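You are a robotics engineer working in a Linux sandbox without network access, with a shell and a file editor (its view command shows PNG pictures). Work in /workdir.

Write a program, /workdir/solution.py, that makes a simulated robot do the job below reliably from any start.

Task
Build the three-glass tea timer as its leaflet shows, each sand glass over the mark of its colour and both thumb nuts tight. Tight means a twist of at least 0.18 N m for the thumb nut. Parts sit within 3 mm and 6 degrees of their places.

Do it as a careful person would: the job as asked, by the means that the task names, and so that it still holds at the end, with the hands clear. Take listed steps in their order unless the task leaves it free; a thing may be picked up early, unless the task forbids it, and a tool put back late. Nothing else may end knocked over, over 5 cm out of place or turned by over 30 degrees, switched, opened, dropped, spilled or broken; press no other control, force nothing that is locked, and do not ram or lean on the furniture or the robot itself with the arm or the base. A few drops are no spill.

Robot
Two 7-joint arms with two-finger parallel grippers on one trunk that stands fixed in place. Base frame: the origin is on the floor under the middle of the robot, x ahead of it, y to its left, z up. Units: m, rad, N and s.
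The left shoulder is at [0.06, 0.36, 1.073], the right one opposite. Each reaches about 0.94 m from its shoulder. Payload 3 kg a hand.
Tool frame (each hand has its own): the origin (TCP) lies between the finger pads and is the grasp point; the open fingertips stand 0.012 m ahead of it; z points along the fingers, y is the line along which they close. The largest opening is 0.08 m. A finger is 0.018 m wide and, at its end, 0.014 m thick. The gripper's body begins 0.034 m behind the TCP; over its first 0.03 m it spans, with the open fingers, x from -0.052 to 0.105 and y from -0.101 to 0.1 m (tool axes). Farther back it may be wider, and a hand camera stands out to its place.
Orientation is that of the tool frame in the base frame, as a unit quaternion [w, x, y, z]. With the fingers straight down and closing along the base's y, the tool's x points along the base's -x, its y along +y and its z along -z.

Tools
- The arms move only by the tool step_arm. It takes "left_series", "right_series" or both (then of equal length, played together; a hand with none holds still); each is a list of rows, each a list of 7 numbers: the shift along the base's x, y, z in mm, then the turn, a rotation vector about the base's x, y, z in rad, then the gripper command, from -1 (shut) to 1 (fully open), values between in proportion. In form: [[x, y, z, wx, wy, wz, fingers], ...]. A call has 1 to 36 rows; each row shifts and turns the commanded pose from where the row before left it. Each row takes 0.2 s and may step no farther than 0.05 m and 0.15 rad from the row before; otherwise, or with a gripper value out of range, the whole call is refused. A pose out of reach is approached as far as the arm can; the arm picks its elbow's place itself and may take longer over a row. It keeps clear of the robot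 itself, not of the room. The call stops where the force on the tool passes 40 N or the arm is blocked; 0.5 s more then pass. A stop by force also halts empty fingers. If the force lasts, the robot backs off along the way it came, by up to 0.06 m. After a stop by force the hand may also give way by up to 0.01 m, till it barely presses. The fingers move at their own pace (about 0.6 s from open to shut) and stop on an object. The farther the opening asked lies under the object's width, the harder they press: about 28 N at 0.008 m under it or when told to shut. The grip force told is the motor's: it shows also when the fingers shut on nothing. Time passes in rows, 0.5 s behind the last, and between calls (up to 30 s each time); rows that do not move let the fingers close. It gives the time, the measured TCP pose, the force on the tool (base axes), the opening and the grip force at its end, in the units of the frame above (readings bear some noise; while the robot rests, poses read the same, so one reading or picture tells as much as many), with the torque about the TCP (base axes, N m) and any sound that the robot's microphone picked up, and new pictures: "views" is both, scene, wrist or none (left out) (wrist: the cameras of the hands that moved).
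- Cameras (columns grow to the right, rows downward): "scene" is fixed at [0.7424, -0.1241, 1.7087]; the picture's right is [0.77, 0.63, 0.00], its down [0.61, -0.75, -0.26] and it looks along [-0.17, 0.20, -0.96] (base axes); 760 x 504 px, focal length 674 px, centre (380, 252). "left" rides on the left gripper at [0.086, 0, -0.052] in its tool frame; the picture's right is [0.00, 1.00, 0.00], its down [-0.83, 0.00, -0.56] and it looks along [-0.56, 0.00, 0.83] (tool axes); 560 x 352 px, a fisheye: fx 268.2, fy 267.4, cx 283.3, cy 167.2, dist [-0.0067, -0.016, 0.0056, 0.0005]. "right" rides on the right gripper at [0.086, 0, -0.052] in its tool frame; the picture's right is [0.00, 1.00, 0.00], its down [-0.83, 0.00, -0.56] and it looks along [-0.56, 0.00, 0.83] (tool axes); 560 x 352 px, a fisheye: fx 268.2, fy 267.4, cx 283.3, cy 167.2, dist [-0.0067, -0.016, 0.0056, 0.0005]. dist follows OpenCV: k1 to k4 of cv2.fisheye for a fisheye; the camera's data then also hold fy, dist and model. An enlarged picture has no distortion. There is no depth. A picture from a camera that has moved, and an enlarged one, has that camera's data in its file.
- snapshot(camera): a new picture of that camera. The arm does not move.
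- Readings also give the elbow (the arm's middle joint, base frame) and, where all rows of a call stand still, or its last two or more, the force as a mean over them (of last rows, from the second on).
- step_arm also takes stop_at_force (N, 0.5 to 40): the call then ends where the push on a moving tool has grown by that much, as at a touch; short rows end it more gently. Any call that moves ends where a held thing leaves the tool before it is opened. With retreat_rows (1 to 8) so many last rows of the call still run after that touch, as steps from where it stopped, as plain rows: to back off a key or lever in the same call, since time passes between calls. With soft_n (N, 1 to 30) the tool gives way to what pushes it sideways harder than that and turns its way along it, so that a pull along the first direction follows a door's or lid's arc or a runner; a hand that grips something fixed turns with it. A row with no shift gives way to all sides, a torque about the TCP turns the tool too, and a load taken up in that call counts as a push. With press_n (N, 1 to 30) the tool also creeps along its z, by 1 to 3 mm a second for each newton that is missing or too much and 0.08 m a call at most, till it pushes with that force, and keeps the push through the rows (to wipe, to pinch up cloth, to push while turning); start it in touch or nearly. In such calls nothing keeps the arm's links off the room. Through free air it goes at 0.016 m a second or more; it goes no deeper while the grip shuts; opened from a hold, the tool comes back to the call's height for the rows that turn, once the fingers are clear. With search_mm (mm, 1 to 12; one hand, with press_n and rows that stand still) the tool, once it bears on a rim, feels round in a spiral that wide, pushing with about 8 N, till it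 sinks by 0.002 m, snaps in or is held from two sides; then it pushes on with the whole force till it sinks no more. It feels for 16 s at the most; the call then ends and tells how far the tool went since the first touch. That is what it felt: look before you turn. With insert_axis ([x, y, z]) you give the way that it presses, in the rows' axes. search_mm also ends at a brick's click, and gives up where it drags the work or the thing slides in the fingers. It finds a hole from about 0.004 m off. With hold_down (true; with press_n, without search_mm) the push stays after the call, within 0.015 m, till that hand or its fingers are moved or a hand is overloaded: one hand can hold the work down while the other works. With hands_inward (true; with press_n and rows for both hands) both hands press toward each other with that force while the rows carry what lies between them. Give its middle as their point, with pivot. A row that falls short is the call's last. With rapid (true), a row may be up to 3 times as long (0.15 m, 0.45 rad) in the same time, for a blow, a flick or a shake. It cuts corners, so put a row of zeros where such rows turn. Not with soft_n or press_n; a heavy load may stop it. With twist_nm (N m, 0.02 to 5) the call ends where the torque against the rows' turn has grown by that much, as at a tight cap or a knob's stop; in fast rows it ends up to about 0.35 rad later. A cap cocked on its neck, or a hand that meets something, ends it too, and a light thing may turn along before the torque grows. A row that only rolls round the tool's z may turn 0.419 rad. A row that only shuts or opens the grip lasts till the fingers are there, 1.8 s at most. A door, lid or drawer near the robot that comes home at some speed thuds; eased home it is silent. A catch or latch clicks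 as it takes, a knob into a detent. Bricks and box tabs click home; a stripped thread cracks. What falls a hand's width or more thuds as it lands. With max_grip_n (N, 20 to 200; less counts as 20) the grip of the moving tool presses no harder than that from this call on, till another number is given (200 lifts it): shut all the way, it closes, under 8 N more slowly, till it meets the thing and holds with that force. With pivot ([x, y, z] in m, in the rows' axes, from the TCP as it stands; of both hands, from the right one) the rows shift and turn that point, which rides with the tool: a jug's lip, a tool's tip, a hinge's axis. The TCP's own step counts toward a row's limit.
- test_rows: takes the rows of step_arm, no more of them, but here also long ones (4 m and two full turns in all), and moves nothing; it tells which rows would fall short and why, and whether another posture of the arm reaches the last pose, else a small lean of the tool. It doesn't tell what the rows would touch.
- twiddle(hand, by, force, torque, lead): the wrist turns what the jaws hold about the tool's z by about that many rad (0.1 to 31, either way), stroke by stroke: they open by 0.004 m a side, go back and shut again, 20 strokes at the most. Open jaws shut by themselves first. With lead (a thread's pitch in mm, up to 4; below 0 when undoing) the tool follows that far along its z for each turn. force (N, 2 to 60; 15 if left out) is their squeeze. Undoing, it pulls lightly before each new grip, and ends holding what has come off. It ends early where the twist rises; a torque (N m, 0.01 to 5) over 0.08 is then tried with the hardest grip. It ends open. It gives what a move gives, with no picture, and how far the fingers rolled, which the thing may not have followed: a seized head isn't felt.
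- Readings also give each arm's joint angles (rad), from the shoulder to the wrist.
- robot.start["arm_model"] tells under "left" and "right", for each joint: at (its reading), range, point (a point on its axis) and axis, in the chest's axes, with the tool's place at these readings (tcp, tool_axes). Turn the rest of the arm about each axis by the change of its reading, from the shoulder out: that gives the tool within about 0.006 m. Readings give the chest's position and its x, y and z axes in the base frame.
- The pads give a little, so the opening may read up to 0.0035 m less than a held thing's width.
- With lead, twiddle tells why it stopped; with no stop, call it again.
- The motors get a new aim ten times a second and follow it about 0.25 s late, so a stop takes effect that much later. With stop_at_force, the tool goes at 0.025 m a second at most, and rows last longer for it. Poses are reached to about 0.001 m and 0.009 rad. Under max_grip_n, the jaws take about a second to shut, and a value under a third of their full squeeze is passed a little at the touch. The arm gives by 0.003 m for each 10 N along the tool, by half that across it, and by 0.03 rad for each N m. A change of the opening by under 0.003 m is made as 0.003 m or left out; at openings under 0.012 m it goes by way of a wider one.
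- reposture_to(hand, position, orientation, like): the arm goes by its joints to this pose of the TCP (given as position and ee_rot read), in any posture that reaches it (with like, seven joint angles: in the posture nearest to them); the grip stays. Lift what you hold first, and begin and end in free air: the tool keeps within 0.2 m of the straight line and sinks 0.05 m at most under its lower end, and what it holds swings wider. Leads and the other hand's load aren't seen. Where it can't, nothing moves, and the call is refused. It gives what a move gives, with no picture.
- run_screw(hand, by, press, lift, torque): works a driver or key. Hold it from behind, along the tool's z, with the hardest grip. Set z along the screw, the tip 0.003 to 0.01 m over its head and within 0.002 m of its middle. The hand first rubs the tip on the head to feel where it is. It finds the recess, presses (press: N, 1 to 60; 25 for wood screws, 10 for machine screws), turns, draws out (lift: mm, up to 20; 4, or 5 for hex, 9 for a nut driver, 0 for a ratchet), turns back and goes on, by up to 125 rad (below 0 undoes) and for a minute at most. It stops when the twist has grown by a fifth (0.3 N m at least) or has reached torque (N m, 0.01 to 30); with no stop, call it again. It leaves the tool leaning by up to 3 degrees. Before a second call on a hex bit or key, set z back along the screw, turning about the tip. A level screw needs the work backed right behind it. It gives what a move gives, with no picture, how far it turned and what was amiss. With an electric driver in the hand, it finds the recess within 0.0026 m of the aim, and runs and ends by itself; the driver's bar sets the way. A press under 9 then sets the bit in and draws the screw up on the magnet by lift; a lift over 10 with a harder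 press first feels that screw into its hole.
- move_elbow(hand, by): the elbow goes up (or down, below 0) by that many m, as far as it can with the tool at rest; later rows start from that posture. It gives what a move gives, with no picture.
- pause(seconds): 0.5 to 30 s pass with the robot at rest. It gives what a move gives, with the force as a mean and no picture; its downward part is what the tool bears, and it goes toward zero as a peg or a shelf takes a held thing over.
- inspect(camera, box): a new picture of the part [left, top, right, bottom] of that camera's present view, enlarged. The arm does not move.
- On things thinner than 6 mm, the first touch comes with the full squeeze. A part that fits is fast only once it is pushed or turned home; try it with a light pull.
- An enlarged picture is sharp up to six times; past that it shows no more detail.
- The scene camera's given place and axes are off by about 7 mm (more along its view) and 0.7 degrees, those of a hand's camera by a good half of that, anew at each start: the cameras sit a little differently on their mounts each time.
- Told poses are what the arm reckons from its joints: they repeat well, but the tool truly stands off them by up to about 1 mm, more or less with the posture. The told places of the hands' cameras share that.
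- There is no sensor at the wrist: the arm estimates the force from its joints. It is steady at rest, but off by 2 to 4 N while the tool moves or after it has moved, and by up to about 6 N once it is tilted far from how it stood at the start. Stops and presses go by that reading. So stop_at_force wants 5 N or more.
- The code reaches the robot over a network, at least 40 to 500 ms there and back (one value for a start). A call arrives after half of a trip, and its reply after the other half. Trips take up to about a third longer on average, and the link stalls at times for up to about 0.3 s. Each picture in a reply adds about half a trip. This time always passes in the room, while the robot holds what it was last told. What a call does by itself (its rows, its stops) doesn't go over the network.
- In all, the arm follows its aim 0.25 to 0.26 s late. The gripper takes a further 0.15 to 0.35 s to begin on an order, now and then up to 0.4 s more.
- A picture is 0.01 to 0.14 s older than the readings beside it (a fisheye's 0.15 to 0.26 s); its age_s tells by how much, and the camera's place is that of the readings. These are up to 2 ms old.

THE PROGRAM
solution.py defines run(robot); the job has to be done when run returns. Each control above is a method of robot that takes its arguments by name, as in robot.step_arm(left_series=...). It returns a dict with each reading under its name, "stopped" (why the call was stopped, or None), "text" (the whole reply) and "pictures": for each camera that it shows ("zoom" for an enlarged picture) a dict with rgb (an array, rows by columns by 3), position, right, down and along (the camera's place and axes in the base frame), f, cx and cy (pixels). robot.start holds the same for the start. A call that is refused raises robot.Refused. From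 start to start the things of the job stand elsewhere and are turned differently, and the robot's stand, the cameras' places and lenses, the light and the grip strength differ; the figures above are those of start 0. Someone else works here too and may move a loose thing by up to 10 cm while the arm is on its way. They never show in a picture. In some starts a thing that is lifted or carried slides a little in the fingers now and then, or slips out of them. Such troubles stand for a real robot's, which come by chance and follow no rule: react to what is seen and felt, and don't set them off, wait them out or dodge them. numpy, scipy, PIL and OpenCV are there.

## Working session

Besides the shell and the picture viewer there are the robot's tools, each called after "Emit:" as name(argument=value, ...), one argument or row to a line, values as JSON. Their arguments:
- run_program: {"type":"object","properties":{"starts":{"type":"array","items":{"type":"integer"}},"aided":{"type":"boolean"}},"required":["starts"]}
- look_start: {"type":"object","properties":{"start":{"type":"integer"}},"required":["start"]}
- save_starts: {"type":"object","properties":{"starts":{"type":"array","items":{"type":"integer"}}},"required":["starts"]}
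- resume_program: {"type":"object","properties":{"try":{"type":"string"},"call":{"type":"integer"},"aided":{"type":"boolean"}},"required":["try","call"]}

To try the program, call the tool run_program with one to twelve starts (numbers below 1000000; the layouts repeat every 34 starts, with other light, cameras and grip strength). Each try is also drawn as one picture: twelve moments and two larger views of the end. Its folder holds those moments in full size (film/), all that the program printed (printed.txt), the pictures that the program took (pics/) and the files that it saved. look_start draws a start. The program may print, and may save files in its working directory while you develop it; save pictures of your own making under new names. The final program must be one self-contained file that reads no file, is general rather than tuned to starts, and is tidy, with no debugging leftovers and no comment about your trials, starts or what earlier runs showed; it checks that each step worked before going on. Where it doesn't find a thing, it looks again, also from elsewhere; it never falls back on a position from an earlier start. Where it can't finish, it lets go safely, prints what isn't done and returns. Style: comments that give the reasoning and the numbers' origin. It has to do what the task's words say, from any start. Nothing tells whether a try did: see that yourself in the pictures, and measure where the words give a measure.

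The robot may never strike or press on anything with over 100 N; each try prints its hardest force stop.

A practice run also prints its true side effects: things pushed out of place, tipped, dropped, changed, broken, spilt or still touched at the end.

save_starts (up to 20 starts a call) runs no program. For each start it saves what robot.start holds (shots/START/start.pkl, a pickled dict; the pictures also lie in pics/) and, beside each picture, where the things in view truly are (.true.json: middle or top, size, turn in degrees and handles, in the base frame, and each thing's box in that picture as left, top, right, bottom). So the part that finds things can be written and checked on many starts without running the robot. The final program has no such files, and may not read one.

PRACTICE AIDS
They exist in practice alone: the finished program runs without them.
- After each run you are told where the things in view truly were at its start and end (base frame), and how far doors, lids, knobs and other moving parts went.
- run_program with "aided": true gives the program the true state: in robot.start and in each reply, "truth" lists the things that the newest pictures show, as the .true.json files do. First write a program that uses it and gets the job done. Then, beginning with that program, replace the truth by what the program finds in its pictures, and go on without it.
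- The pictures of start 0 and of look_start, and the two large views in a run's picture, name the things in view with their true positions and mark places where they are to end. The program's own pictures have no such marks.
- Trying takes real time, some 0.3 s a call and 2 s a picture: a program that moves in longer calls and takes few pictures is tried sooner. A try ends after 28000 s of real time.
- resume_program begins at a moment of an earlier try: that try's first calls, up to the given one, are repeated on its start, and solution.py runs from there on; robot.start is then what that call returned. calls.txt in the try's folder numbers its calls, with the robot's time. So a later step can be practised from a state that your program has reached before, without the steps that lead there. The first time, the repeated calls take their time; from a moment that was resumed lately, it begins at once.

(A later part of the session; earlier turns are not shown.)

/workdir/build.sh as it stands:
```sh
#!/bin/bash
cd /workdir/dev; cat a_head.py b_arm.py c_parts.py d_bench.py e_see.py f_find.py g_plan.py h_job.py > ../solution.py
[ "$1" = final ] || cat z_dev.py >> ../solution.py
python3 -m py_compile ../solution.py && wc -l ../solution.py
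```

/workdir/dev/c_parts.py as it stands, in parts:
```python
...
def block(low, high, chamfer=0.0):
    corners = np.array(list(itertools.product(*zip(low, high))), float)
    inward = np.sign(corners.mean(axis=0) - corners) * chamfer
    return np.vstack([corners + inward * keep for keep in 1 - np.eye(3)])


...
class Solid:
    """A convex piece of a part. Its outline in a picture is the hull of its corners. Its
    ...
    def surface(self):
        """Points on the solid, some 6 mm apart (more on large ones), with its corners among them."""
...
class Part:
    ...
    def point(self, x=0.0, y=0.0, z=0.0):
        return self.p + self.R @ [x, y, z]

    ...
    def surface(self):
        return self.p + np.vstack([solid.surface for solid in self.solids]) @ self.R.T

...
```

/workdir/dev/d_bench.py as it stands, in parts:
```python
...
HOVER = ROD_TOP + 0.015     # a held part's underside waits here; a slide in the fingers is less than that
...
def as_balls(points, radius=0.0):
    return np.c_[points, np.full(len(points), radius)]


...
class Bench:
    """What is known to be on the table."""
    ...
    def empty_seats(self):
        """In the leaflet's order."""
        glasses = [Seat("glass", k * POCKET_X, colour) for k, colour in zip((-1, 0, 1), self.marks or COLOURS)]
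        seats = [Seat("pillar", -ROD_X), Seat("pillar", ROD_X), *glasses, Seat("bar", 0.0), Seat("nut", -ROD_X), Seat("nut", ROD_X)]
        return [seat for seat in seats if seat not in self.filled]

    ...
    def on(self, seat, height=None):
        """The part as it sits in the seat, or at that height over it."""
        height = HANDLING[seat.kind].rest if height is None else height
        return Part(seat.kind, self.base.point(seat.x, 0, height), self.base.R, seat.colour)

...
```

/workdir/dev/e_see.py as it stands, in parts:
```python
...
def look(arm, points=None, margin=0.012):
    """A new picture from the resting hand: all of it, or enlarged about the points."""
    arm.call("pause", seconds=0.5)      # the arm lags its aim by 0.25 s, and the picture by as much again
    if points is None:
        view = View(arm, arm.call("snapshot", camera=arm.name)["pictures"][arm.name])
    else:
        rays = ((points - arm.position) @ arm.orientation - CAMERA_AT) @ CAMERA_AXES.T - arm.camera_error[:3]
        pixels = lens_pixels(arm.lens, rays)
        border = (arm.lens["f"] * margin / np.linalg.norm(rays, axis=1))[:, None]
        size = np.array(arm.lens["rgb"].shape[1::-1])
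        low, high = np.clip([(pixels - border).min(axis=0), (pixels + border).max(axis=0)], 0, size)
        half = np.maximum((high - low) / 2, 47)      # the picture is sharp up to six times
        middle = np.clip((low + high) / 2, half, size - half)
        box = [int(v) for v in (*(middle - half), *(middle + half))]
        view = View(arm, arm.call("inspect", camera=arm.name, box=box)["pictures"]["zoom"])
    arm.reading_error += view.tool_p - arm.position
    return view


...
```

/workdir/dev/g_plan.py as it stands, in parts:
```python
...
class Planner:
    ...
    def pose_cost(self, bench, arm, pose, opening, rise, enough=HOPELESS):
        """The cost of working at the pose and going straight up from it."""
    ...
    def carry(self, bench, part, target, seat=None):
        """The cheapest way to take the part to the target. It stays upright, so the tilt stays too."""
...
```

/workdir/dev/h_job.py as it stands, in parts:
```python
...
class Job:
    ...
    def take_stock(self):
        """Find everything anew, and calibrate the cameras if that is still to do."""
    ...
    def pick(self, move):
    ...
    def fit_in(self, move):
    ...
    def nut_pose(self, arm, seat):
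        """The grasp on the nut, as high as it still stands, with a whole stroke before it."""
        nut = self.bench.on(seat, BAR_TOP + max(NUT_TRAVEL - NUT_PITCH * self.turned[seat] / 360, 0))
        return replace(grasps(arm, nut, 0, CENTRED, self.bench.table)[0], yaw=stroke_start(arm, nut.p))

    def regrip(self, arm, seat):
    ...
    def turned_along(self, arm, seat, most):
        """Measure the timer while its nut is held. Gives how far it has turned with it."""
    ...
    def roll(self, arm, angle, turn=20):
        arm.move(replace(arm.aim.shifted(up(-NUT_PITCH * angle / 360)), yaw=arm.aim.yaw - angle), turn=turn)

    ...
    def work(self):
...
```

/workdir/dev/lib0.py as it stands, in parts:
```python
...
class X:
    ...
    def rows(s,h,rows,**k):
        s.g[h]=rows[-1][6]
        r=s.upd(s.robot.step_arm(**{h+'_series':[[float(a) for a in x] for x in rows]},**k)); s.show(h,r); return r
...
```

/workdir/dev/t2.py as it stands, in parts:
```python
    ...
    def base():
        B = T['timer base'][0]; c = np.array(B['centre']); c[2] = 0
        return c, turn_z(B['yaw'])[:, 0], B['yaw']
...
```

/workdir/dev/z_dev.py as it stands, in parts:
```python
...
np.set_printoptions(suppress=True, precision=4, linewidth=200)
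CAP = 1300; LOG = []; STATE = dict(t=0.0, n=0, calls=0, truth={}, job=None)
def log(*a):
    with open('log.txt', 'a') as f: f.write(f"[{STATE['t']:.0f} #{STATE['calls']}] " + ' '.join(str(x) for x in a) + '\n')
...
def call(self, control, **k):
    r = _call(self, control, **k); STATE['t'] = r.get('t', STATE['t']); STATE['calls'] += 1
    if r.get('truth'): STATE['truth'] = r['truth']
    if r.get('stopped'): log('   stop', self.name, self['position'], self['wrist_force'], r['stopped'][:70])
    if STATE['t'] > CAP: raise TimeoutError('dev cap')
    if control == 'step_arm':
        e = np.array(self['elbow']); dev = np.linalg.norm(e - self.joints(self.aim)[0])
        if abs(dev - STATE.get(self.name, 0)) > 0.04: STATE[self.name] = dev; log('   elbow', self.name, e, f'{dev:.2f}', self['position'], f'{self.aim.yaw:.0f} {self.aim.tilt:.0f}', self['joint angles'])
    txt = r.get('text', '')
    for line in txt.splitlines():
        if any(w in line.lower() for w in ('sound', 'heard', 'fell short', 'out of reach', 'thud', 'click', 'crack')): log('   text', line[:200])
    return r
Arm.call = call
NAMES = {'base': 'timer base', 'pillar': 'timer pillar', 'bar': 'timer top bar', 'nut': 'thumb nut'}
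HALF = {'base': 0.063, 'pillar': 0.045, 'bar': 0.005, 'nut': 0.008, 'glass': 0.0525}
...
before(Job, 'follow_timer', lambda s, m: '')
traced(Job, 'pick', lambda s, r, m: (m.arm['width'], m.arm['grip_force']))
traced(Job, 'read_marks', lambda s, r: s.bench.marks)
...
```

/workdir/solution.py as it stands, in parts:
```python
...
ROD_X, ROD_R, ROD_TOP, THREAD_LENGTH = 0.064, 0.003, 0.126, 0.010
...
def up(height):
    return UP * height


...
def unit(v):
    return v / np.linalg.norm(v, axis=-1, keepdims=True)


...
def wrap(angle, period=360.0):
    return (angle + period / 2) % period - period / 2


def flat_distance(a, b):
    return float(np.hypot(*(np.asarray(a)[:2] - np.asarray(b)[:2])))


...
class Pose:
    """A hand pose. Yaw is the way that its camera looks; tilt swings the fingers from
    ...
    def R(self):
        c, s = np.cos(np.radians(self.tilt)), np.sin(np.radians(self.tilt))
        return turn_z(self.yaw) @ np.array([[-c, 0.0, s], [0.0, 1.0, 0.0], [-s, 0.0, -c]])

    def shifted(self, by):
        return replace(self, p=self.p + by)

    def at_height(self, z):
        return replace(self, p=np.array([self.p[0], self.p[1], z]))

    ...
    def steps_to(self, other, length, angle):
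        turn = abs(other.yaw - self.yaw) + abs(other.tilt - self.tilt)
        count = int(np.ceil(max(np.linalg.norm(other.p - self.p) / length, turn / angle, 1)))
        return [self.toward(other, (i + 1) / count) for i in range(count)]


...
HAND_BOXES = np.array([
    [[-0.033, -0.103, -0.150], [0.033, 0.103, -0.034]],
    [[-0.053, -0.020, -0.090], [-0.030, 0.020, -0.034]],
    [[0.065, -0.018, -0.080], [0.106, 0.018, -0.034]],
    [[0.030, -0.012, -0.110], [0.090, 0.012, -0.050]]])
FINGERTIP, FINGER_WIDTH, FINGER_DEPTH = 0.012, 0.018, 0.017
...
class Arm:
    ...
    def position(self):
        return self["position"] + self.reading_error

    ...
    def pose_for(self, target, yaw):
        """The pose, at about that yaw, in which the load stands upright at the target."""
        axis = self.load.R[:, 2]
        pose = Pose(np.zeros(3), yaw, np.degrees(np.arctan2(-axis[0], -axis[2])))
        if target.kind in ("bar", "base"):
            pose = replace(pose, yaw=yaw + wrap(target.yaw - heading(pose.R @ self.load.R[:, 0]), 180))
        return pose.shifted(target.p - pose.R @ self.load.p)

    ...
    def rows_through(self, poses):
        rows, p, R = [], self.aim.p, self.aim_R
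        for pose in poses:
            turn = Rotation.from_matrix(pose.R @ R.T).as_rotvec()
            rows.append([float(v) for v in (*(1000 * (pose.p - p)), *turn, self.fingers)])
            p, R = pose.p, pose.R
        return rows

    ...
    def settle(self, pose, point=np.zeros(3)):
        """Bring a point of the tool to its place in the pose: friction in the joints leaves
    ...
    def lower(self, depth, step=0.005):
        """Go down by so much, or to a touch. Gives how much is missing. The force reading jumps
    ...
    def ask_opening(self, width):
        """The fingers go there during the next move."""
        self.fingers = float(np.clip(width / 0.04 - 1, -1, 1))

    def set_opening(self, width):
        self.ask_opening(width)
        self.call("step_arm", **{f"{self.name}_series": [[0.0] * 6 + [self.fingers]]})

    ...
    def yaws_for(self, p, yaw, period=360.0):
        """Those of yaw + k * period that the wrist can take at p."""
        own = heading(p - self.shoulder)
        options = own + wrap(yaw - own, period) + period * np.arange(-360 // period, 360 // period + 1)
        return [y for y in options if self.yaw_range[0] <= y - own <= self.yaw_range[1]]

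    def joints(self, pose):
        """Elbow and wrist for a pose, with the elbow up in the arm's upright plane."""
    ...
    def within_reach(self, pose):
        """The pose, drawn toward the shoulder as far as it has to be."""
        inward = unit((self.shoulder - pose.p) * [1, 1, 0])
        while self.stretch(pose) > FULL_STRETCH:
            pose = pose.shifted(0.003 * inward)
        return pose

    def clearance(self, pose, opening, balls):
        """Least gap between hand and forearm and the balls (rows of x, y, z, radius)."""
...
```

```bash
cd /workdir; cat > dev/x2.py <<'EOF'

# ======== experiments
def tr(arm):
    arm.call('snapshot', camera=arm.name); T = STATE['truth']
    n = max([t for t in T if t['name'] == 'thumb nut'], key=lambda t: t['centre'][2]); B = [t for t in T if t['name'] == 'timer base'][0]
    return n, B
def st(arm, tag):
    M, F = arm['moment'][2], arm['wrist_force']; n, B = tr(arm); rel = wrap(n['yaw'] - B['yaw'])
    log('X', tag, 'z', round(arm.position[2], 4), 'yaw', round(arm.aim.yaw), 'Fz', F[2], 'M', M, arm['width'], arm['grip_force'], 'nut', n['centre'][2], 'base', B['yaw'], 'rel', rel); return rel, B['yaw']
def bulk(arm, pose):
    elbow, wrist = arm.joints(pose); pts = np.vstack([Solid(block(*b), '').surface[::2] for b in HAND_BOXES])
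    return np.vstack([as_balls(pose.p + pts @ pose.R.T), as_balls(pose.p - np.outer(np.linspace(0.16, 0.26, 6), pose.R[:, 2]), 0.052), as_balls(np.linspace(wrist, elbow, 12), 0.085)])
def helper(job, A, seat):
    B = [a for a in job.arms if a is not A][0]; bench = job.bench; top = bench.base.point(-seat.x, 0, ROD_TOP)
    grasp = job.nut_pose(A, seat); best = (-1, None, None); poses = []
    for tilt in (0, 20, -20, 35, -35, 50, -50):
        for yaw in B.yaws_for(top, 0, 20):
            p = Pose(top + up(FINGERTIP * np.cos(np.radians(tilt)) + 0.009 * abs(np.sin(np.radians(tilt)))), yaw, tilt)
            c = job.planner.pose_cost(bench, B, p.shifted(up(0.006)), 0.0, 0.04)
            if c < 2: poses.append((c, p))
    for y0 in grasp.yaw - np.arange(0, 200, 25):
        balls = np.vstack([bulk(A, replace(grasp, yaw=y0 - d)) for d in (0, 35, 70)])
        for c, p in poses:
            g = min(B.clearance(p, 0, balls), 0.05) - 0.01 * c - abs(p.tilt) / 5000
            if g > best[0]: best = (g, p, y0)
    log('X helper', best); return B, best[1], best[2]
def torque_test(job, seat):
    arm = job.planner.active
    while job.turned[seat] < 2100:
        job.regrip(arm, seat); s = min(270, 2110 - job.turned[seat])
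        arm.move(arm.aim.shifted(up(-0.002))); job.roll(arm, s); arm.move(arm.aim.shifted(up(0.002))); job.turned[seat] += s
        if job.turned[seat] in (810, 1620, 2110): job.turned_along(arm, seat, 10)
    def grip(z, yaw=None):
        arm.set_opening(0.036); n, B = tr(arm)
        g = Pose(np.array([*n['centre'][:2], z]), job.nut_pose(arm, seat).yaw - 100 if yaw is None else yaw)
        arm.move(replace(arm.aim, yaw=g.yaw), turn=7.5); arm.settle(g); arm.set_opening(0); return st(arm, f'grip {z}')
    r0, b0 = grip(0.8635); arm.move(arm.aim.shifted(up(-0.003)))
    for k in range(16):
        job.roll(arm, 10, 5); r, b = st(arm, 'snug')
        if abs(wrap(b - b0)) > 4: break
    arm.move(arm.aim.shifted(up(0.003))); job.roll(arm, wrap(b - b0), 5)
    for z in (0.8635, 0.865, 0.867):
        r0, b0 = grip(z); arm.move(arm.aim.shifted(up(-0.012)), step=0.003); st(arm, 'pressed')
        for k in range(4): job.roll(arm, 7, 3.5); r, b = st(arm, 'turn')
        for k in range(6):
            job.roll(arm, -7, 3.5); r, b = st(arm, 'undo')
            if wrap(r - r0) > -3: break
        arm.move(replace(arm.aim.at_height(arm.position[2] + 0.001)), step=0.004)
    job.turned_along(arm, seat, 20)
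    B, pose, y0 = helper(job, arm, seat)
    grip(0.8635, y0); B.ask_opening(0)
    away = unit((pose.p - arm.aim.p) * [1, 1, 0]); pre = pose.shifted(0.06 * away + up(0.12))
    log('X fly', B.move(B.within_reach(replace(pre, p=(B.aim.p + pre.p) / 2 + up(0.03))), B.within_reach(pre), pose.shifted(up(0.02))), B.position, pose.p)
    B.lower(0.025, step=0.002); B.move(B.aim.shifted(up(-0.007)), step=0.002); log('X B', B.position, B['wrist_force'])
    for k in range(12): job.roll(arm, 5, 2.5); st(arm, 'held')
    for z, d in ((0.862, 0), (0.8635, 0.005), (0.8635, 0.01)):
        grip(z, y0); arm.move(arm.aim.shifted(up(-d - 1e-5)), step=0.003)
        for k in range(5): job.roll(arm, 8, 4); st(arm, f'held press {d}')
        arm.move(arm.aim.shifted(up(d + 1e-5)), step=0.004)
    B.move(B.aim.shifted(up(0.03))); arm.set_opening(0.04); arm.move(arm.aim.shifted(up(0.03)))
def drop_test(job, rng):
    def step(kind, drop):
        seat = next(s for s in job.bench.empty_seats() if s.kind == kind and any(p.name == s.name for p in job.bench.loose))
        moves = [job.planner.carry(job.bench, p, job.bench.on(seat), seat) for p in job.bench.loose if p.name == seat.name]
        move = min(moves, key=lambda m: m.cost)
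        if move.arm is None: return log('X no move', kind)
        job.pick(move); arm = move.arm
        if not drop: return job.fit_in(move)
        way = job.planner.way(job.bench, arm, arm.pose_for(job.bench.on(seat, HOVER), move.place.yaw)); poses = []; s = arm.aim
        for g in way: poses += s.steps_to(g, 0.03, 7.5); s = g
        k = int(rng.integers(1, len(poses))); rows = arm.rows_through(poses[:36])
        for row in rows[k:]: row[6] = 0.2
        arm.call('step_arm', **{f'{arm.name}_series': rows}); arm.aim = poses[:36][-1]; arm.aim_R = arm.aim.R; arm.load = None
        log('X dropped', seat.name, k, 'of', len(poses), poses[min(k + 2, len(poses) - 1)].p)
    for plan in ([('pillar', 0), ('glass', 0), ('nut', 1), ('glass', 1)], [('pillar', 1), ('nut', 1)], [('bar', 1), ('glass', 1)]):
        keep = job.bench
        for kind, drop in plan:
            try: step(kind, drop)
            except (Lost, StopIteration) as e:
                log('X lost', kind, e)
                for a in job.arms: a.load = None
        job.take_stock()
        log('X truth', [(t['name'], t['centre'], t['tilt']) for t in STATE['truth'] if t['tilt'] > 3])
def _run(robot):
    job = Job(robot); job.take_stock(); p = job.bench.base.p
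    torque = any(flat_distance(p, q) < 0.006 for q in [(0.44, 0.155), (0.638, 0.107), (0.779, 0.162), (0.673, 0.046), (0.62, -0.054), (0.623, 0.018)])
    if not torque: return drop_test(job, np.random.default_rng(int(p[0] * 1e4)))
    _e = Bench.empty_seats
    Bench.empty_seats = lambda s: [x for x in _e(s) if x.kind != 'glass']
    def tighten(seat): torque_test(job, seat); raise SystemExit
    job.tighten = tighten; ts = job.take_stock; first = [1]
    job.take_stock = lambda: first.pop() if first else ts()
    job.surveys = 6
    try: job.work()
    except SystemExit: pass
EOF
sed -i 's/CAP = 1300/CAP = 750/' dev/z_dev.py; ./build.sh; cat dev/x2.py >> solution.py; python3 -m py_compile solution.py
```

```text
1744 ../solution.py
```

Emit:
run_program(
  starts=[3,9,15,4,70,34,5,6,7,10,11,13],
  aided=true,
)

```text
start 3: the program ran to its end; ended at 392 s after 196 calls; force stops 0; side effects: none; picture: runs/018_start3/film.png
truly, at the start (base frame, m): timer base middle [0.44, 0.155, 0.793], turned 3.0 degrees; green sand glass middle [0.466, -0.075, 0.787], turned -2.0 degrees; yellow sand glass middle [0.334, -0.07, 0.787], turned -2.0 degrees; red sand glass middle [0.4, -0.072, 0.787], turned -2.0 degrees; timer pillar middle [0.726, 0.07, 0.787], turned -18.0 degrees; timer pillar middle [0.793, 0.048, 0.787], turned -18.0 degrees; timer top bar middle [0.344, 0.045, 0.751], turned -22.0 degrees; thumb nut middle [0.405, -0.139, 0.738], turned 33.0 degrees; thumb nut middle [0.626, -0.011, 0.738], turned -174.0 degrees; leaflet middle [0.649, 0.319, 0.863], turned -2.0 degrees; sand glass rack middle [0.4, -0.072, 0.738], turned -2.0 degrees; ribbed rest middle [0.344, 0.045, 0.738], turned -22.0 degrees
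truly, at the end (base frame, m): timer base middle [0.439, 0.155, 0.793], turned 3.0 degrees; green sand glass middle [0.466, -0.075, 0.787], turned -2.0 degrees; yellow sand glass middle [0.334, -0.07, 0.787], turned -2.0 degrees; red sand glass middle [0.4, -0.072, 0.787], turned -2.0 degrees; timer pillar middle [0.375, 0.152, 0.793], turned -30.0 degrees; timer pillar middle [0.502, 0.159, 0.793], turned -20.0 degrees; timer top bar middle [0.442, 0.115, 0.745], turned 3.0 degrees; thumb nut middle [0.405, -0.139, 0.738], turned 33.0 degrees; thumb nut middle [0.626, -0.011, 0.738], turned -174.0 degrees; ribbed rest middle [0.345, 0.045, 0.738], turned -22.0 degrees; leaflet middle [0.649, 0.319, 0.863], turned -2.0 degrees; sand glass rack middle [0.4, -0.072, 0.738], turned -2.0 degrees; peg board middle [0.76, 0.059, 0.747], turned -18.0 degrees
[214] Looking again: the bar was not caught.
[272] Looking again: the right hand did not get where it should (out of reach).
[316] Looking again: the left hand did not get where it should (out of reach).
[392] Looking again: the bar is not in its seat.

start 9: the program ran to its end; ended at 568 s after 442 calls; force stops 0; side effects: none; picture: runs/018_start9/film.png
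truly, at the start (base frame, m): timer base middle [0.638, 0.107, 0.793], turned 171.0 degrees; green sand glass middle [0.464, -0.086, 0.787], turned -5.0 degrees; yellow sand glass middle [0.333, -0.074, 0.787], turned -5.0 degrees; red sand glass middle [0.398, -0.08, 0.787], turned -5.0 degrees; timer pillar middle [0.677, -0.02, 0.787], turned 31.0 degrees; timer pillar middle [0.737, 0.017, 0.787], turned 31.0 degrees; timer top bar middle [0.343, 0.067, 0.751], turned -28.0 degrees; thumb nut middle [0.543, -0.075, 0.738], turned 105.0 degrees; thumb nut middle [0.818, -0.044, 0.738], turned 60.0 degrees; leaflet middle [0.541, 0.326, 0.863], turned 5.0 degrees; sand glass rack middle [0.398, -0.08, 0.738], turned -5.0 degrees; peg board middle [0.707, -0.001, 0.747], turned 31.0 degrees; ribbed rest middle [0.343, 0.067, 0.738], turned -28.0 degrees
truly, at the end (base frame, m): timer base middle [0.621, 0.087, 0.793], turned 147.0 degrees; green sand glass middle [0.464, -0.086, 0.787], turned -5.0 degrees; yellow sand glass middle [0.333, -0.074, 0.787], turned -5.0 degrees; red sand glass middle [0.398, -0.08, 0.787], turned -5.0 degrees; timer pillar middle [0.567, 0.122, 0.793], turned -48.0 degrees; timer pillar middle [0.674, 0.052, 0.793], turned 12.0 degrees; timer top bar middle [0.62, 0.087, 0.843], turned -33.0 degrees; thumb nut middle [0.568, 0.122, 0.856], turned 119.0 degrees; thumb nut middle [0.818, -0.044, 0.738], turned 60.0 degrees; peg board middle [0.708, -0.003, 0.747], turned 33.0 degrees; leaflet middle [0.541, 0.326, 0.863], turned 5.0 degrees; small tea syrup bottle middle [0.92, 0.052, 0.79], turned 0.0 degrees; ribbed rest middle [0.343, 0.067, 0.738], turned -28.0 degrees; sand glass rack middle [0.398, -0.08, 0.738], turned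 -5.0 degrees; small mint syrup bottle middle [1.0, 0.092, 0.79], turned 0.0 degrees; small hibiscus syrup bottle middle [1.0, -0.038, 0.79], turned 0.0 degrees

start 15: the program ran to its end; ended at 751 s after 442 calls; force stops 0; side effects: none; picture: runs/018_start15/film.png
truly, at the start (base frame, m): timer base middle [0.779, 0.162, 0.793], turned 2.0 degrees; green sand glass middle [0.502, -0.029, 0.787], turned -5.0 degrees; yellow sand glass middle [0.371, -0.019, 0.787], turned -5.0 degrees; red sand glass middle [0.437, -0.024, 0.787], turned -5.0 degrees; timer pillar middle [0.703, 0.038, 0.787], turned 20.0 degrees; timer pillar middle [0.769, 0.061, 0.787], turned 20.0 degrees; timer top bar middle [0.401, 0.169, 0.751], turned -3.0 degrees; thumb nut middle [0.783, -0.037, 0.738], turned 149.0 degrees; thumb nut middle [0.581, -0.046, 0.738], turned 0.0 degrees; leaflet middle [0.651, 0.403, 0.863], turned 15.0 degrees; sand glass rack middle [0.437, -0.024, 0.738], turned -5.0 degrees; ribbed rest middle [0.401, 0.169, 0.738], turned -3.0 degrees; peg board middle [0.736, 0.05, 0.747], turned 20.0 degrees
truly, at the end (base frame, m): timer base middle [0.629, 0.067, 0.793], turned 6.0 degrees; green sand glass middle [0.502, -0.029, 0.787], turned -5.0 degrees; yellow sand glass middle [0.371, -0.019, 0.787], turned -5.0 degrees; red sand glass middle [0.437, -0.024, 0.787], turned -5.0 degrees; timer pillar middle [0.566, 0.06, 0.793], turned -76.0 degrees; timer pillar middle [0.693, 0.073, 0.793], turned -59.0 degrees; timer top bar middle [0.63, 0.066, 0.843], turned -174.0 degrees; thumb nut middle [0.565, 0.06, 0.856], turned 164.0 degrees; thumb nut middle [0.581, -0.046, 0.738], turned 0.0 degrees; sand glass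 rack middle [0.437, -0.024, 0.738], turned -5.0 degrees; peg board middle [0.741, 0.036, 0.747], turned 28.0 degrees; ribbed rest middle [0.401, 0.169, 0.738], turned -3.0 degrees; leaflet middle [0.651, 0.403, 0.863], turned 15.0 degrees; small tea syrup bottle middle [0.97, 0.102, 0.79], turned 0.0 degrees
[751] ~~~~~~~~~^^^
  File "solution.py", line 1700, in g
    t0 = time.process_time(); r = f(self, *a, **k); log(name, show(self, r, *a), f'cpu {time.process_time() - t0:.0f}' if time.process_time() - t0 > 3 else ''); return r
                                  ~^^^^^^^^^^^^^^^
  File "solution.py", line 239, in settle
    self.move(self.aim.shifted(miss))
    ~~~~~~~~~^^^^^^^^^^^^^^^^^^^^^^^^
  File "solution.py", line 208, in move
    reply = self.call("step_arm", **{f"{self.name}_series": self.rows_through(part)}, **options)
  File "solution.py", line 1660, in call
    if STATE['t'] > CAP: raise TimeoutError('dev cap')
                         ^^^^^^^^^^^^^^^^^^^^^^^^^^^^^
TimeoutError: dev cap

start 4: the program ran to its end; ended at 646 s after 448 calls; force stops 0; side effects: none; picture: runs/018_start4/film.png
truly, at the start (base frame, m): timer base middle [0.673, 0.046, 0.793], turned 148.0 degrees; green sand glass middle [0.577, -0.077, 0.787], turned 2.0 degrees; yellow sand glass middle [0.445, -0.082, 0.787], turned 2.0 degrees; red sand glass middle [0.511, -0.079, 0.787], turned 2.0 degrees; timer pillar middle [0.816, -0.046, 0.787], turned -22.0 degrees; timer pillar middle [0.881, -0.072, 0.787], turned -22.0 degrees; timer top bar middle [0.434, 0.078, 0.751], turned -25.0 degrees; thumb nut middle [0.635, -0.095, 0.738], turned -98.0 degrees; thumb nut middle [0.7, -0.107, 0.738], turned -44.0 degrees; leaflet middle [0.621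, 0.341, 0.863], turned -1.0 degrees; ribbed rest middle [0.434, 0.078, 0.738], turned -25.0 degrees; sand glass rack middle [0.511, -0.079, 0.738], turned 2.0 degrees; peg board middle [0.849, -0.059, 0.747], turned -22.0 degrees
truly, at the end (base frame, m): timer base middle [0.565, 0.044, 0.793], turned 31.0 degrees; green sand glass middle [0.502, -0.064, 0.787], turned 19.0 degrees; yellow sand glass middle [0.378, -0.106, 0.787], turned 19.0 degrees; red sand glass middle [0.44, -0.085, 0.787], turned 20.0 degrees; timer pillar middle [0.51, 0.011, 0.793], turned -110.0 degrees; timer pillar middle [0.619, 0.077, 0.793], turned 139.0 degrees; timer top bar middle [0.564, 0.044, 0.843], turned -149.0 degrees; thumb nut middle [0.619, 0.077, 0.856], turned 15.0 degrees; thumb nut middle [0.7, -0.107, 0.738], turned -44.0 degrees; ribbed rest middle [0.434, 0.078, 0.738], turned -25.0 degrees; leaflet middle [0.621, 0.341, 0.863], turned -1.0 degrees; sand glass rack middle [0.439, -0.085, 0.738], turned 19.0 degrees; peg board middle [0.849, -0.059, 0.747], turned -22.0 degrees; small tea syrup bottle middle [1.02, 0.052, 0.79], turned 0.0 degrees

start 70: the program ran to its end; ended at 751 s after 531 calls; force stops 0; side effects: timer nut is still touched; picture: runs/018_start70/film.png
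truly, at the start (base frame, m): timer base middle [0.62, -0.054, 0.793], turned -44.0 degrees; green sand glass middle [0.448, -0.073, 0.787], turned 7.0 degrees; yellow sand glass middle [0.317, -0.089, 0.787], turned 7.0 degrees; red sand glass middle [0.382, -0.081, 0.787], turned 7.0 degrees; timer pillar middle [0.719, 0.079, 0.787], turned 1.0 degrees; timer pillar middle [0.789, 0.081, 0.787], turned 1.0 degrees; timer top bar middle [0.44, 0.055, 0.751], turned -22.0 degrees; thumb nut middle [0.497, 0.137, 0.738], turned 99.0 degrees; thumb nut middle [0.585, 0.059, 0.738], turned 39.0 degrees; leaflet middle [0.622, 0.351, 0.863], turned -2.0 degrees; sand glass rack middle [0.382, -0.081, 0.738], turned 7.0 degrees; ribbed rest middle [0.44, 0.055, 0.738], turned -22.0 degrees; peg board middle [0.754, 0.08, 0.747], turned 1.0 degrees
truly, at the end (base frame, m): timer base middle [0.51, 0.028, 0.793], turned 166.0 degrees; green sand glass middle [0.389, 0.007, 0.787], turned 49.0 degrees; yellow sand glass middle [0.305, -0.094, 0.787], turned 50.0 degrees; red sand glass middle [0.347, -0.044, 0.787], turned 50.0 degrees; timer pillar middle [0.572, 0.012, 0.793], turned -161.0 degrees; timer top bar middle [0.511, 0.028, 0.843], turned 166.0 degrees; thumb nut middle [0.572, 0.012, 0.856], turned 32.0 degrees; thumb nut middle [0.585, 0.059, 0.738], turned 39.0 degrees; ribbed rest middle [0.444, 0.099, 0.738], turned -3.0 degrees; peg board middle [0.754, 0.08, 0.747], turned 1.0 degrees; sand glass rack middle [0.347, -0.044, 0.738], turned 50.0 degrees; leaflet middle [0.622, 0.351, 0.863], turned -2.0 degrees; small tea syrup bottle middle [0.92, 0.052, 0.79], turned 0.0 degrees; small hibiscus syrup bottle middle [1.0, -0.038, 0.79], turned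 0.0 degrees; small mint syrup bottle middle [1.0, 0.092, 0.79], turned 0.0 degrees
[527] Looking again: the timer is not where it was.
[750] ine 1802, in torque_test
    for k in range(5): job.roll(arm, 8, 4); st(arm, f'held press {d}')
                       ~~~~~~~~^^^^^^^^^^^
  File "solution.py", line 1541, in roll
    arm.move(replace(arm.aim.shifted(up(-NUT_PITCH * angle / 360)), yaw=arm.aim.yaw - angle), turn=turn)
    ~~~~~~~~^^^^^^^^^^^^^^^^^^^^^^^^^^^^^^^^^^^^^^^^^^^^^^^^^^^^^^^^^^^^^^^^^^^^^^^^^^^^^^^^^^^^^^^^^^^^
  File "solution.py", line 208, in move
    reply = self.call("step_arm", **{f"{self.name}_series": self.rows_through(part)}, **options)
  File "solution.py", line 1660, in call
    if STATE['t'] > CAP: raise TimeoutError('dev cap')
                         ^^^^^^^^^^^^^^^^^^^^^^^^^^^^^
TimeoutError: dev cap

start 34: the program ran to its end; ended at 515 s after 447 calls; force stops 0; side effects: none; picture: runs/018_start34/film.png
truly, at the start (base frame, m): timer base middle [0.623, 0.018, 0.793], turned -87.0 degrees; green sand glass middle [0.46, -0.039, 0.787], turned 0.0 degrees; yellow sand glass middle [0.328, -0.038, 0.787], turned 0.0 degrees; red sand glass middle [0.394, -0.038, 0.787], turned 0.0 degrees; timer pillar middle [0.768, 0.15, 0.787], turned 16.0 degrees; timer pillar middle [0.835, 0.169, 0.787], turned 16.0 degrees; timer top bar middle [0.441, 0.078, 0.751], turned -8.0 degrees; thumb nut middle [0.587, 0.211, 0.738], turned 86.0 degrees; thumb nut middle [0.523, -0.06, 0.738], turned -147.0 degrees; leaflet middle [0.592, 0.36, 0.863], turned 5.0 degrees; sand glass rack middle [0.394, -0.038, 0.738], turned 0.0 degrees; ribbed rest middle [0.441, 0.078, 0.738], turned -8.0 degrees; peg board middle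 [0.801, 0.159, 0.747], turned 16.0 degrees
truly, at the end (base frame, m): timer base middle [0.612, 0.027, 0.793], turned -97.0 degrees; green sand glass middle [0.46, -0.039, 0.787], turned 0.0 degrees; yellow sand glass middle [0.328, -0.038, 0.787], turned 0.0 degrees; red sand glass middle [0.394, -0.038, 0.787], turned 0.0 degrees; timer pillar middle [0.604, -0.036, 0.793], turned -12.0 degrees; timer pillar middle [0.62, 0.09, 0.793], turned -6.0 degrees; timer top bar middle [0.612, 0.027, 0.843], turned -97.0 degrees; thumb nut middle [0.62, 0.09, 0.856], turned 11.0 degrees; thumb nut middle [0.523, -0.06, 0.738], turned -147.0 degrees; ribbed rest middle [0.441, 0.078, 0.738], turned -8.0 degrees; peg board middle [0.801, 0.159, 0.747], turned 16.0 degrees; sand glass rack middle [0.394, -0.038, 0.738], turned 0.0 degrees; leaflet middle [0.592, 0.36, 0.863], turned 5.0 degrees; small tea syrup bottle middle [0.92, 0.102, 0.79], turned 0.0 degrees; small mint syrup bottle middle [1.0, 0.142, 0.79], turned 0.0 degrees; small hibiscus syrup bottle middle [1.0, 0.012, 0.79], turned 0.0 degrees

start 5: the program ran to its end; ended at 415 s after 226 calls; force stops 0; side effects: none; picture: runs/018_start5/film.png
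truly, at the start (base frame, m): timer base middle [0.619, 0.095, 0.793], turned 103.0 degrees; green sand glass middle [0.507, -0.016, 0.787], turned 1.0 degrees; yellow sand glass middle [0.375, -0.018, 0.787], turned 1.0 degrees; red sand glass middle [0.441, -0.017, 0.787], turned 1.0 degrees; timer pillar middle [0.722, 0.056, 0.787], turned 4.0 degrees; timer pillar middle [0.792, 0.061, 0.787], turned 4.0 degrees; timer top bar middle [0.473, 0.152, 0.751], turned 12.0 degrees; thumb nut middle [0.85, 0.242, 0.738], turned 13.0 degrees; thumb nut middle [0.769, -0.042, 0.738], turned -32.0 degrees; leaflet middle [0.562, 0.354, 0.863], turned 9.0 degrees; ribbed rest middle [0.473, 0.152, 0.738], turned 12.0 degrees; sand glass rack middle [0.441, -0.017, 0.738], turned 1.0 degrees
truly, at the end (base frame, m): timer base middle [0.618, 0.095, 0.793], turned 103.0 degrees; green sand glass middle [0.53, 0.032, 0.742], turned -110.0 degrees; yellow sand glass middle [0.572, 0.072, 0.782], turned -46.0 degrees; red sand glass middle [0.441, -0.017, 0.787], turned 1.0 degrees; timer pillar middle [0.604, 0.157, 0.793], turned 8.0 degrees; timer pillar middle [0.686, 0.1, 0.737], turned -39.0 degrees; timer top bar middle [0.473, 0.151, 0.751], turned 14.0 degrees; thumb nut middle [0.85, 0.242, 0.738], turned 13.0 degrees; thumb nut middle [0.673, 0.121, 0.738], turned 126.0 degrees; leaflet middle [0.562, 0.354, 0.863], turned 9.0 degrees; peg board middle [0.757, 0.059, 0.747], turned 4.0 degrees

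start 6: the program ran to its end; ended at 389 s after 216 calls; force stops 0; side effects: none; picture: runs/018_start6/film.png
truly, at the start (base frame, m): timer base middle [0.608, 0.136, 0.793], turned 15.0 degrees; green sand glass middle [0.528, -0.019, 0.787], turned 2.0 degrees; yellow sand glass middle [0.396, -0.024, 0.787], turned 2.0 degrees; red sand glass middle [0.462, -0.022, 0.787], turned 2.0 degrees; timer pillar middle [0.795, 0.094, 0.787], turned 33.0 degrees; timer pillar middle [0.854, 0.132, 0.787], turned 33.0 degrees; timer top bar middle [0.394, 0.116, 0.751], turned 22.0 degrees; thumb nut middle [0.824, 0.002, 0.738], turned -69.0 degrees; thumb nut middle [0.697, -0.019, 0.738], turned 164.0 degrees; leaflet middle [0.615, 0.378, 0.863], turned 3.0 degrees; sand glass rack middle [0.462, -0.022, 0.738], turned 2.0 degrees; ribbed rest middle [0.394, 0.116, 0.738], turned 22.0 degrees
truly, at the end (base frame, m): timer base middle [0.608, 0.136, 0.793], turned 15.0 degrees; green sand glass middle [0.577, 0.128, 0.793], turned 33.0 degrees; yellow sand glass middle [0.531, 0.078, 0.782], turned 10.0 degrees; red sand glass middle [0.462, -0.022, 0.787], turned 2.0 degrees; timer pillar middle [0.547, 0.119, 0.793], turned 9.0 degrees; timer pillar middle [0.766, 0.141, 0.775], turned 33.0 degrees; timer top bar middle [0.608, 0.136, 0.84], turned 16.0 degrees; thumb nut middle [0.824, 0.002, 0.738], turned -69.0 degrees; thumb nut middle [0.566, 0.101, 0.756], turned -115.0 degrees; leaflet middle [0.615, 0.378, 0.863], turned 3.0 degrees
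[389] Traceback (most recent call last):
  File "solution.py", line 1743, in run
    try: _run(robot)
         ~~~~^^^^^^^
  File "solution.py", line 1831, in _run
    if not torque: return drop_test(job, np.random.default_rng(int(p[0] * 1e4)))
                          ~~~~~~~~~^^^^^^^^^^^^^^^^^^^^^^^^^^^^^^^^^^^^^^^^^^^^^
  File "solution.py", line 1826, in drop_test
    job.take_stock()
    ~~~~~~~~~~~~~~^^
  File "solution.py", line 1318, in take_stock
    raise Lost("the base is not to be seen")
<run_path>.Lost: the base is not to be seen

start 7: the program ran to its end; ended at 367 s after 221 calls; force stops 0; side effects: none; picture: runs/018_start7/film.png
truly, at the start (base frame, m): timer base middle [0.613, 0.114, 0.793], turned 166.0 degrees; green sand glass middle [0.511, -0.001, 0.787], turned -9.0 degrees; yellow sand glass middle [0.38, 0.02, 0.787], turned -9.0 degrees; red sand glass middle [0.446, 0.009, 0.787], turned -9.0 degrees; timer pillar middle [0.779, 0.085, 0.787], turned -21.0 degrees; timer pillar middle [0.845, 0.06, 0.787], turned -21.0 degrees; timer top bar middle [0.408, 0.204, 0.751], turned -19.0 degrees; thumb nut middle [0.637, 0.23, 0.738], turned 100.0 degrees; thumb nut middle [0.761, 0.214, 0.738], turned 164.0 degrees; leaflet middle [0.602, 0.448, 0.863], turned -15.0 degrees; sand glass rack middle [0.446, 0.009, 0.738], turned -9.0 degrees; ribbed rest middle [0.408, 0.204, 0.738], turned -19.0 degrees; peg board middle [0.812, 0.073, 0.747], turned -21.0 degrees
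truly, at the end (base frame, m): timer base middle [0.613, 0.113, 0.793], turned 166.0 degrees; green sand glass middle [0.582, 0.121, 0.793], turned 2.0 degrees; yellow sand glass middle [0.4, 0.026, 0.798], turned -8.0 degrees; red sand glass middle [0.446, 0.009, 0.787], turned -9.0 degrees; timer pillar middle [0.552, 0.128, 0.793], turned -10.0 degrees; timer pillar middle [0.843, 0.062, 0.787], turned -9.0 degrees; timer top bar middle [0.421, 0.215, 0.751], turned -17.0 degrees; thumb nut middle [0.604, 0.194, 0.738], turned 118.0 degrees; thumb nut middle [0.582, 0.173, 0.743], turned -51.0 degrees; leaflet middle [0.602, 0.448, 0.863], turned -15.0 degrees

start 10: the program ran to its end; ended at 533 s after 247 calls; force stops 0; side effects: none; picture: runs/018_start10/film.png
truly, at the start (base frame, m): timer base middle [0.619, 0.005, 0.793], turned 106.0 degrees; green sand glass middle [0.442, -0.089, 0.787], turned -4.0 degrees; yellow sand glass middle [0.311, -0.08, 0.787], turned -4.0 degrees; red sand glass middle [0.377, -0.084, 0.787], turned -4.0 degrees; timer pillar middle [0.718, -0.066, 0.787], turned -16.0 degrees; timer pillar middle [0.785, -0.084, 0.787], turned -16.0 degrees; timer top bar middle [0.437, 0.097, 0.751], turned 28.0 degrees; thumb nut middle [0.534, -0.06, 0.738], turned 165.0 degrees; thumb nut middle [0.746, 0.144, 0.738], turned -170.0 degrees; leaflet middle [0.605, 0.309, 0.863], turned 1.0 degrees; ribbed rest middle [0.437, 0.097, 0.738], turned 28.0 degrees; sand glass rack middle [0.377, -0.084, 0.738], turned -4.0 degrees; peg board middle [0.752, -0.075, 0.747], turned -16.0 degrees
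truly, at the end (base frame, m): timer base middle [0.619, 0.006, 0.793], turned 106.0 degrees; green sand glass middle [0.61, 0.036, 0.793], turned 36.0 degrees; yellow sand glass middle [0.507, -0.099, 0.742], turned 22.0 degrees; red sand glass middle [0.386, -0.024, 0.742], turned 57.0 degrees; timer pillar middle [0.601, 0.067, 0.793], turned -15.0 degrees; timer pillar middle [0.71, -0.082, 0.749], turned 62.0 degrees; timer top bar middle [0.555, 0.023, 0.735], turned 103.0 degrees; thumb nut middle [0.529, -0.061, 0.738], turned 162.0 degrees; thumb nut middle [0.405, -0.005, 0.738], turned 144.0 degrees; leaflet middle [0.605, 0.309, 0.863], turned 1.0 degrees

start 11: the program ran to its end; ended at 437 s after 222 calls; force stops 0; side effects: none; picture: runs/018_start11/film.png
truly, at the start (base frame, m): timer base middle [0.64, 0.082, 0.793], turned -154.0 degrees; green sand glass middle [0.458, -0.061, 0.787], turned 6.0 degrees; yellow sand glass middle [0.327, -0.075, 0.787], turned 6.0 degrees; red sand glass middle [0.393, -0.068, 0.787], turned 6.0 degrees; timer pillar middle [0.685, -0.103, 0.787], turned -1.0 degrees; timer pillar middle [0.755, -0.104, 0.787], turned -1.0 degrees; timer top bar middle [0.418, 0.119, 0.751], turned -18.0 degrees; thumb nut middle [0.55, -0.089, 0.738], turned -7.0 degrees; thumb nut middle [0.85, 0.074, 0.738], turned -140.0 degrees; leaflet middle [0.543, 0.293, 0.863], turned 3.0 degrees; peg board middle [0.72, -0.104, 0.747], turned -1.0 degrees; ribbed rest middle [0.418, 0.119, 0.738], turned -18.0 degrees; sand glass rack middle [0.393, -0.068, 0.738], turned 6.0 degrees
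truly, at the end (base frame, m): timer base middle [0.64, 0.083, 0.793], turned -155.0 degrees; green sand glass middle [0.598, 0.114, 0.754], turned 15.0 degrees; yellow sand glass middle [0.512, 0.017, 0.742], turned -65.0 degrees; red sand glass middle [0.704, 0.021, 0.742], turned 1.0 degrees; timer pillar middle [0.583, 0.056, 0.793], turned 15.0 degrees; timer pillar middle [0.723, 0.024, 0.775], turned 10.0 degrees; timer top bar middle [0.459, 0.092, 0.751], turned -14.0 degrees; thumb nut middle [0.496, -0.13, 0.738], turned -145.0 degrees; thumb nut middle [0.85, 0.074, 0.738], turned -140.0 degrees; small tea syrup bottle middle [0.92, 0.052, 0.79], turned 0.0 degrees; peg board middle [0.72, -0.104, 0.747], turned -1.0 degrees

start 13: the program ran to its end; ended at 403 s after 226 calls; force stops 0; side effects: none; picture: runs/018_start13/film.png
truly, at the start (base frame, m): timer base middle [0.641, 0.002, 0.793], turned -68.0 degrees; green sand glass middle [0.491, -0.084, 0.787], turned -1.0 degrees; yellow sand glass middle [0.359, -0.082, 0.787], turned -1.0 degrees; red sand glass middle [0.425, -0.083, 0.787], turned -1.0 degrees; timer pillar middle [0.753, -0.028, 0.787], turned -15.0 degrees; timer pillar middle [0.82, -0.047, 0.787], turned -15.0 degrees; timer top bar middle [0.43, 0.076, 0.751], turned 21.0 degrees; thumb nut middle [0.63, 0.136, 0.738], turned -73.0 degrees; thumb nut middle [0.735, 0.144, 0.738], turned 154.0 degrees; leaflet middle [0.662, 0.307, 0.863], turned -6.0 degrees; ribbed rest middle [0.43, 0.076, 0.738], turned 21.0 degrees; sand glass rack middle [0.425, -0.083, 0.738], turned -1.0 degrees; peg board middle [0.787, -0.037, 0.747], turned -15.0 degrees
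truly, at the end (base frame, m): timer base middle [0.641, 0.002, 0.793], turned -69.0 degrees; green sand glass middle [0.629, 0.032, 0.793], turned 46.0 degrees; yellow sand glass middle [0.601, -0.111, 0.742], turned 139.0 degrees; red sand glass middle [0.59, -0.043, 0.782], turned -42.0 degrees; timer pillar middle [0.618, 0.062, 0.793], turned 40.0 degrees; timer pillar middle [0.682, -0.056, 0.793], turned -12.0 degrees; timer top bar middle [0.481, 0.005, 0.735], turned 29.0 degrees; thumb nut middle [0.631, 0.135, 0.738], turned -73.0 degrees; thumb nut middle [0.735, 0.144, 0.738], turned 154.0 degrees; leaflet middle [0.662, 0.307, 0.863], turned -6.0 degrees; peg board middle [0.787, -0.038, 0.747], turned -15.0 degrees
```

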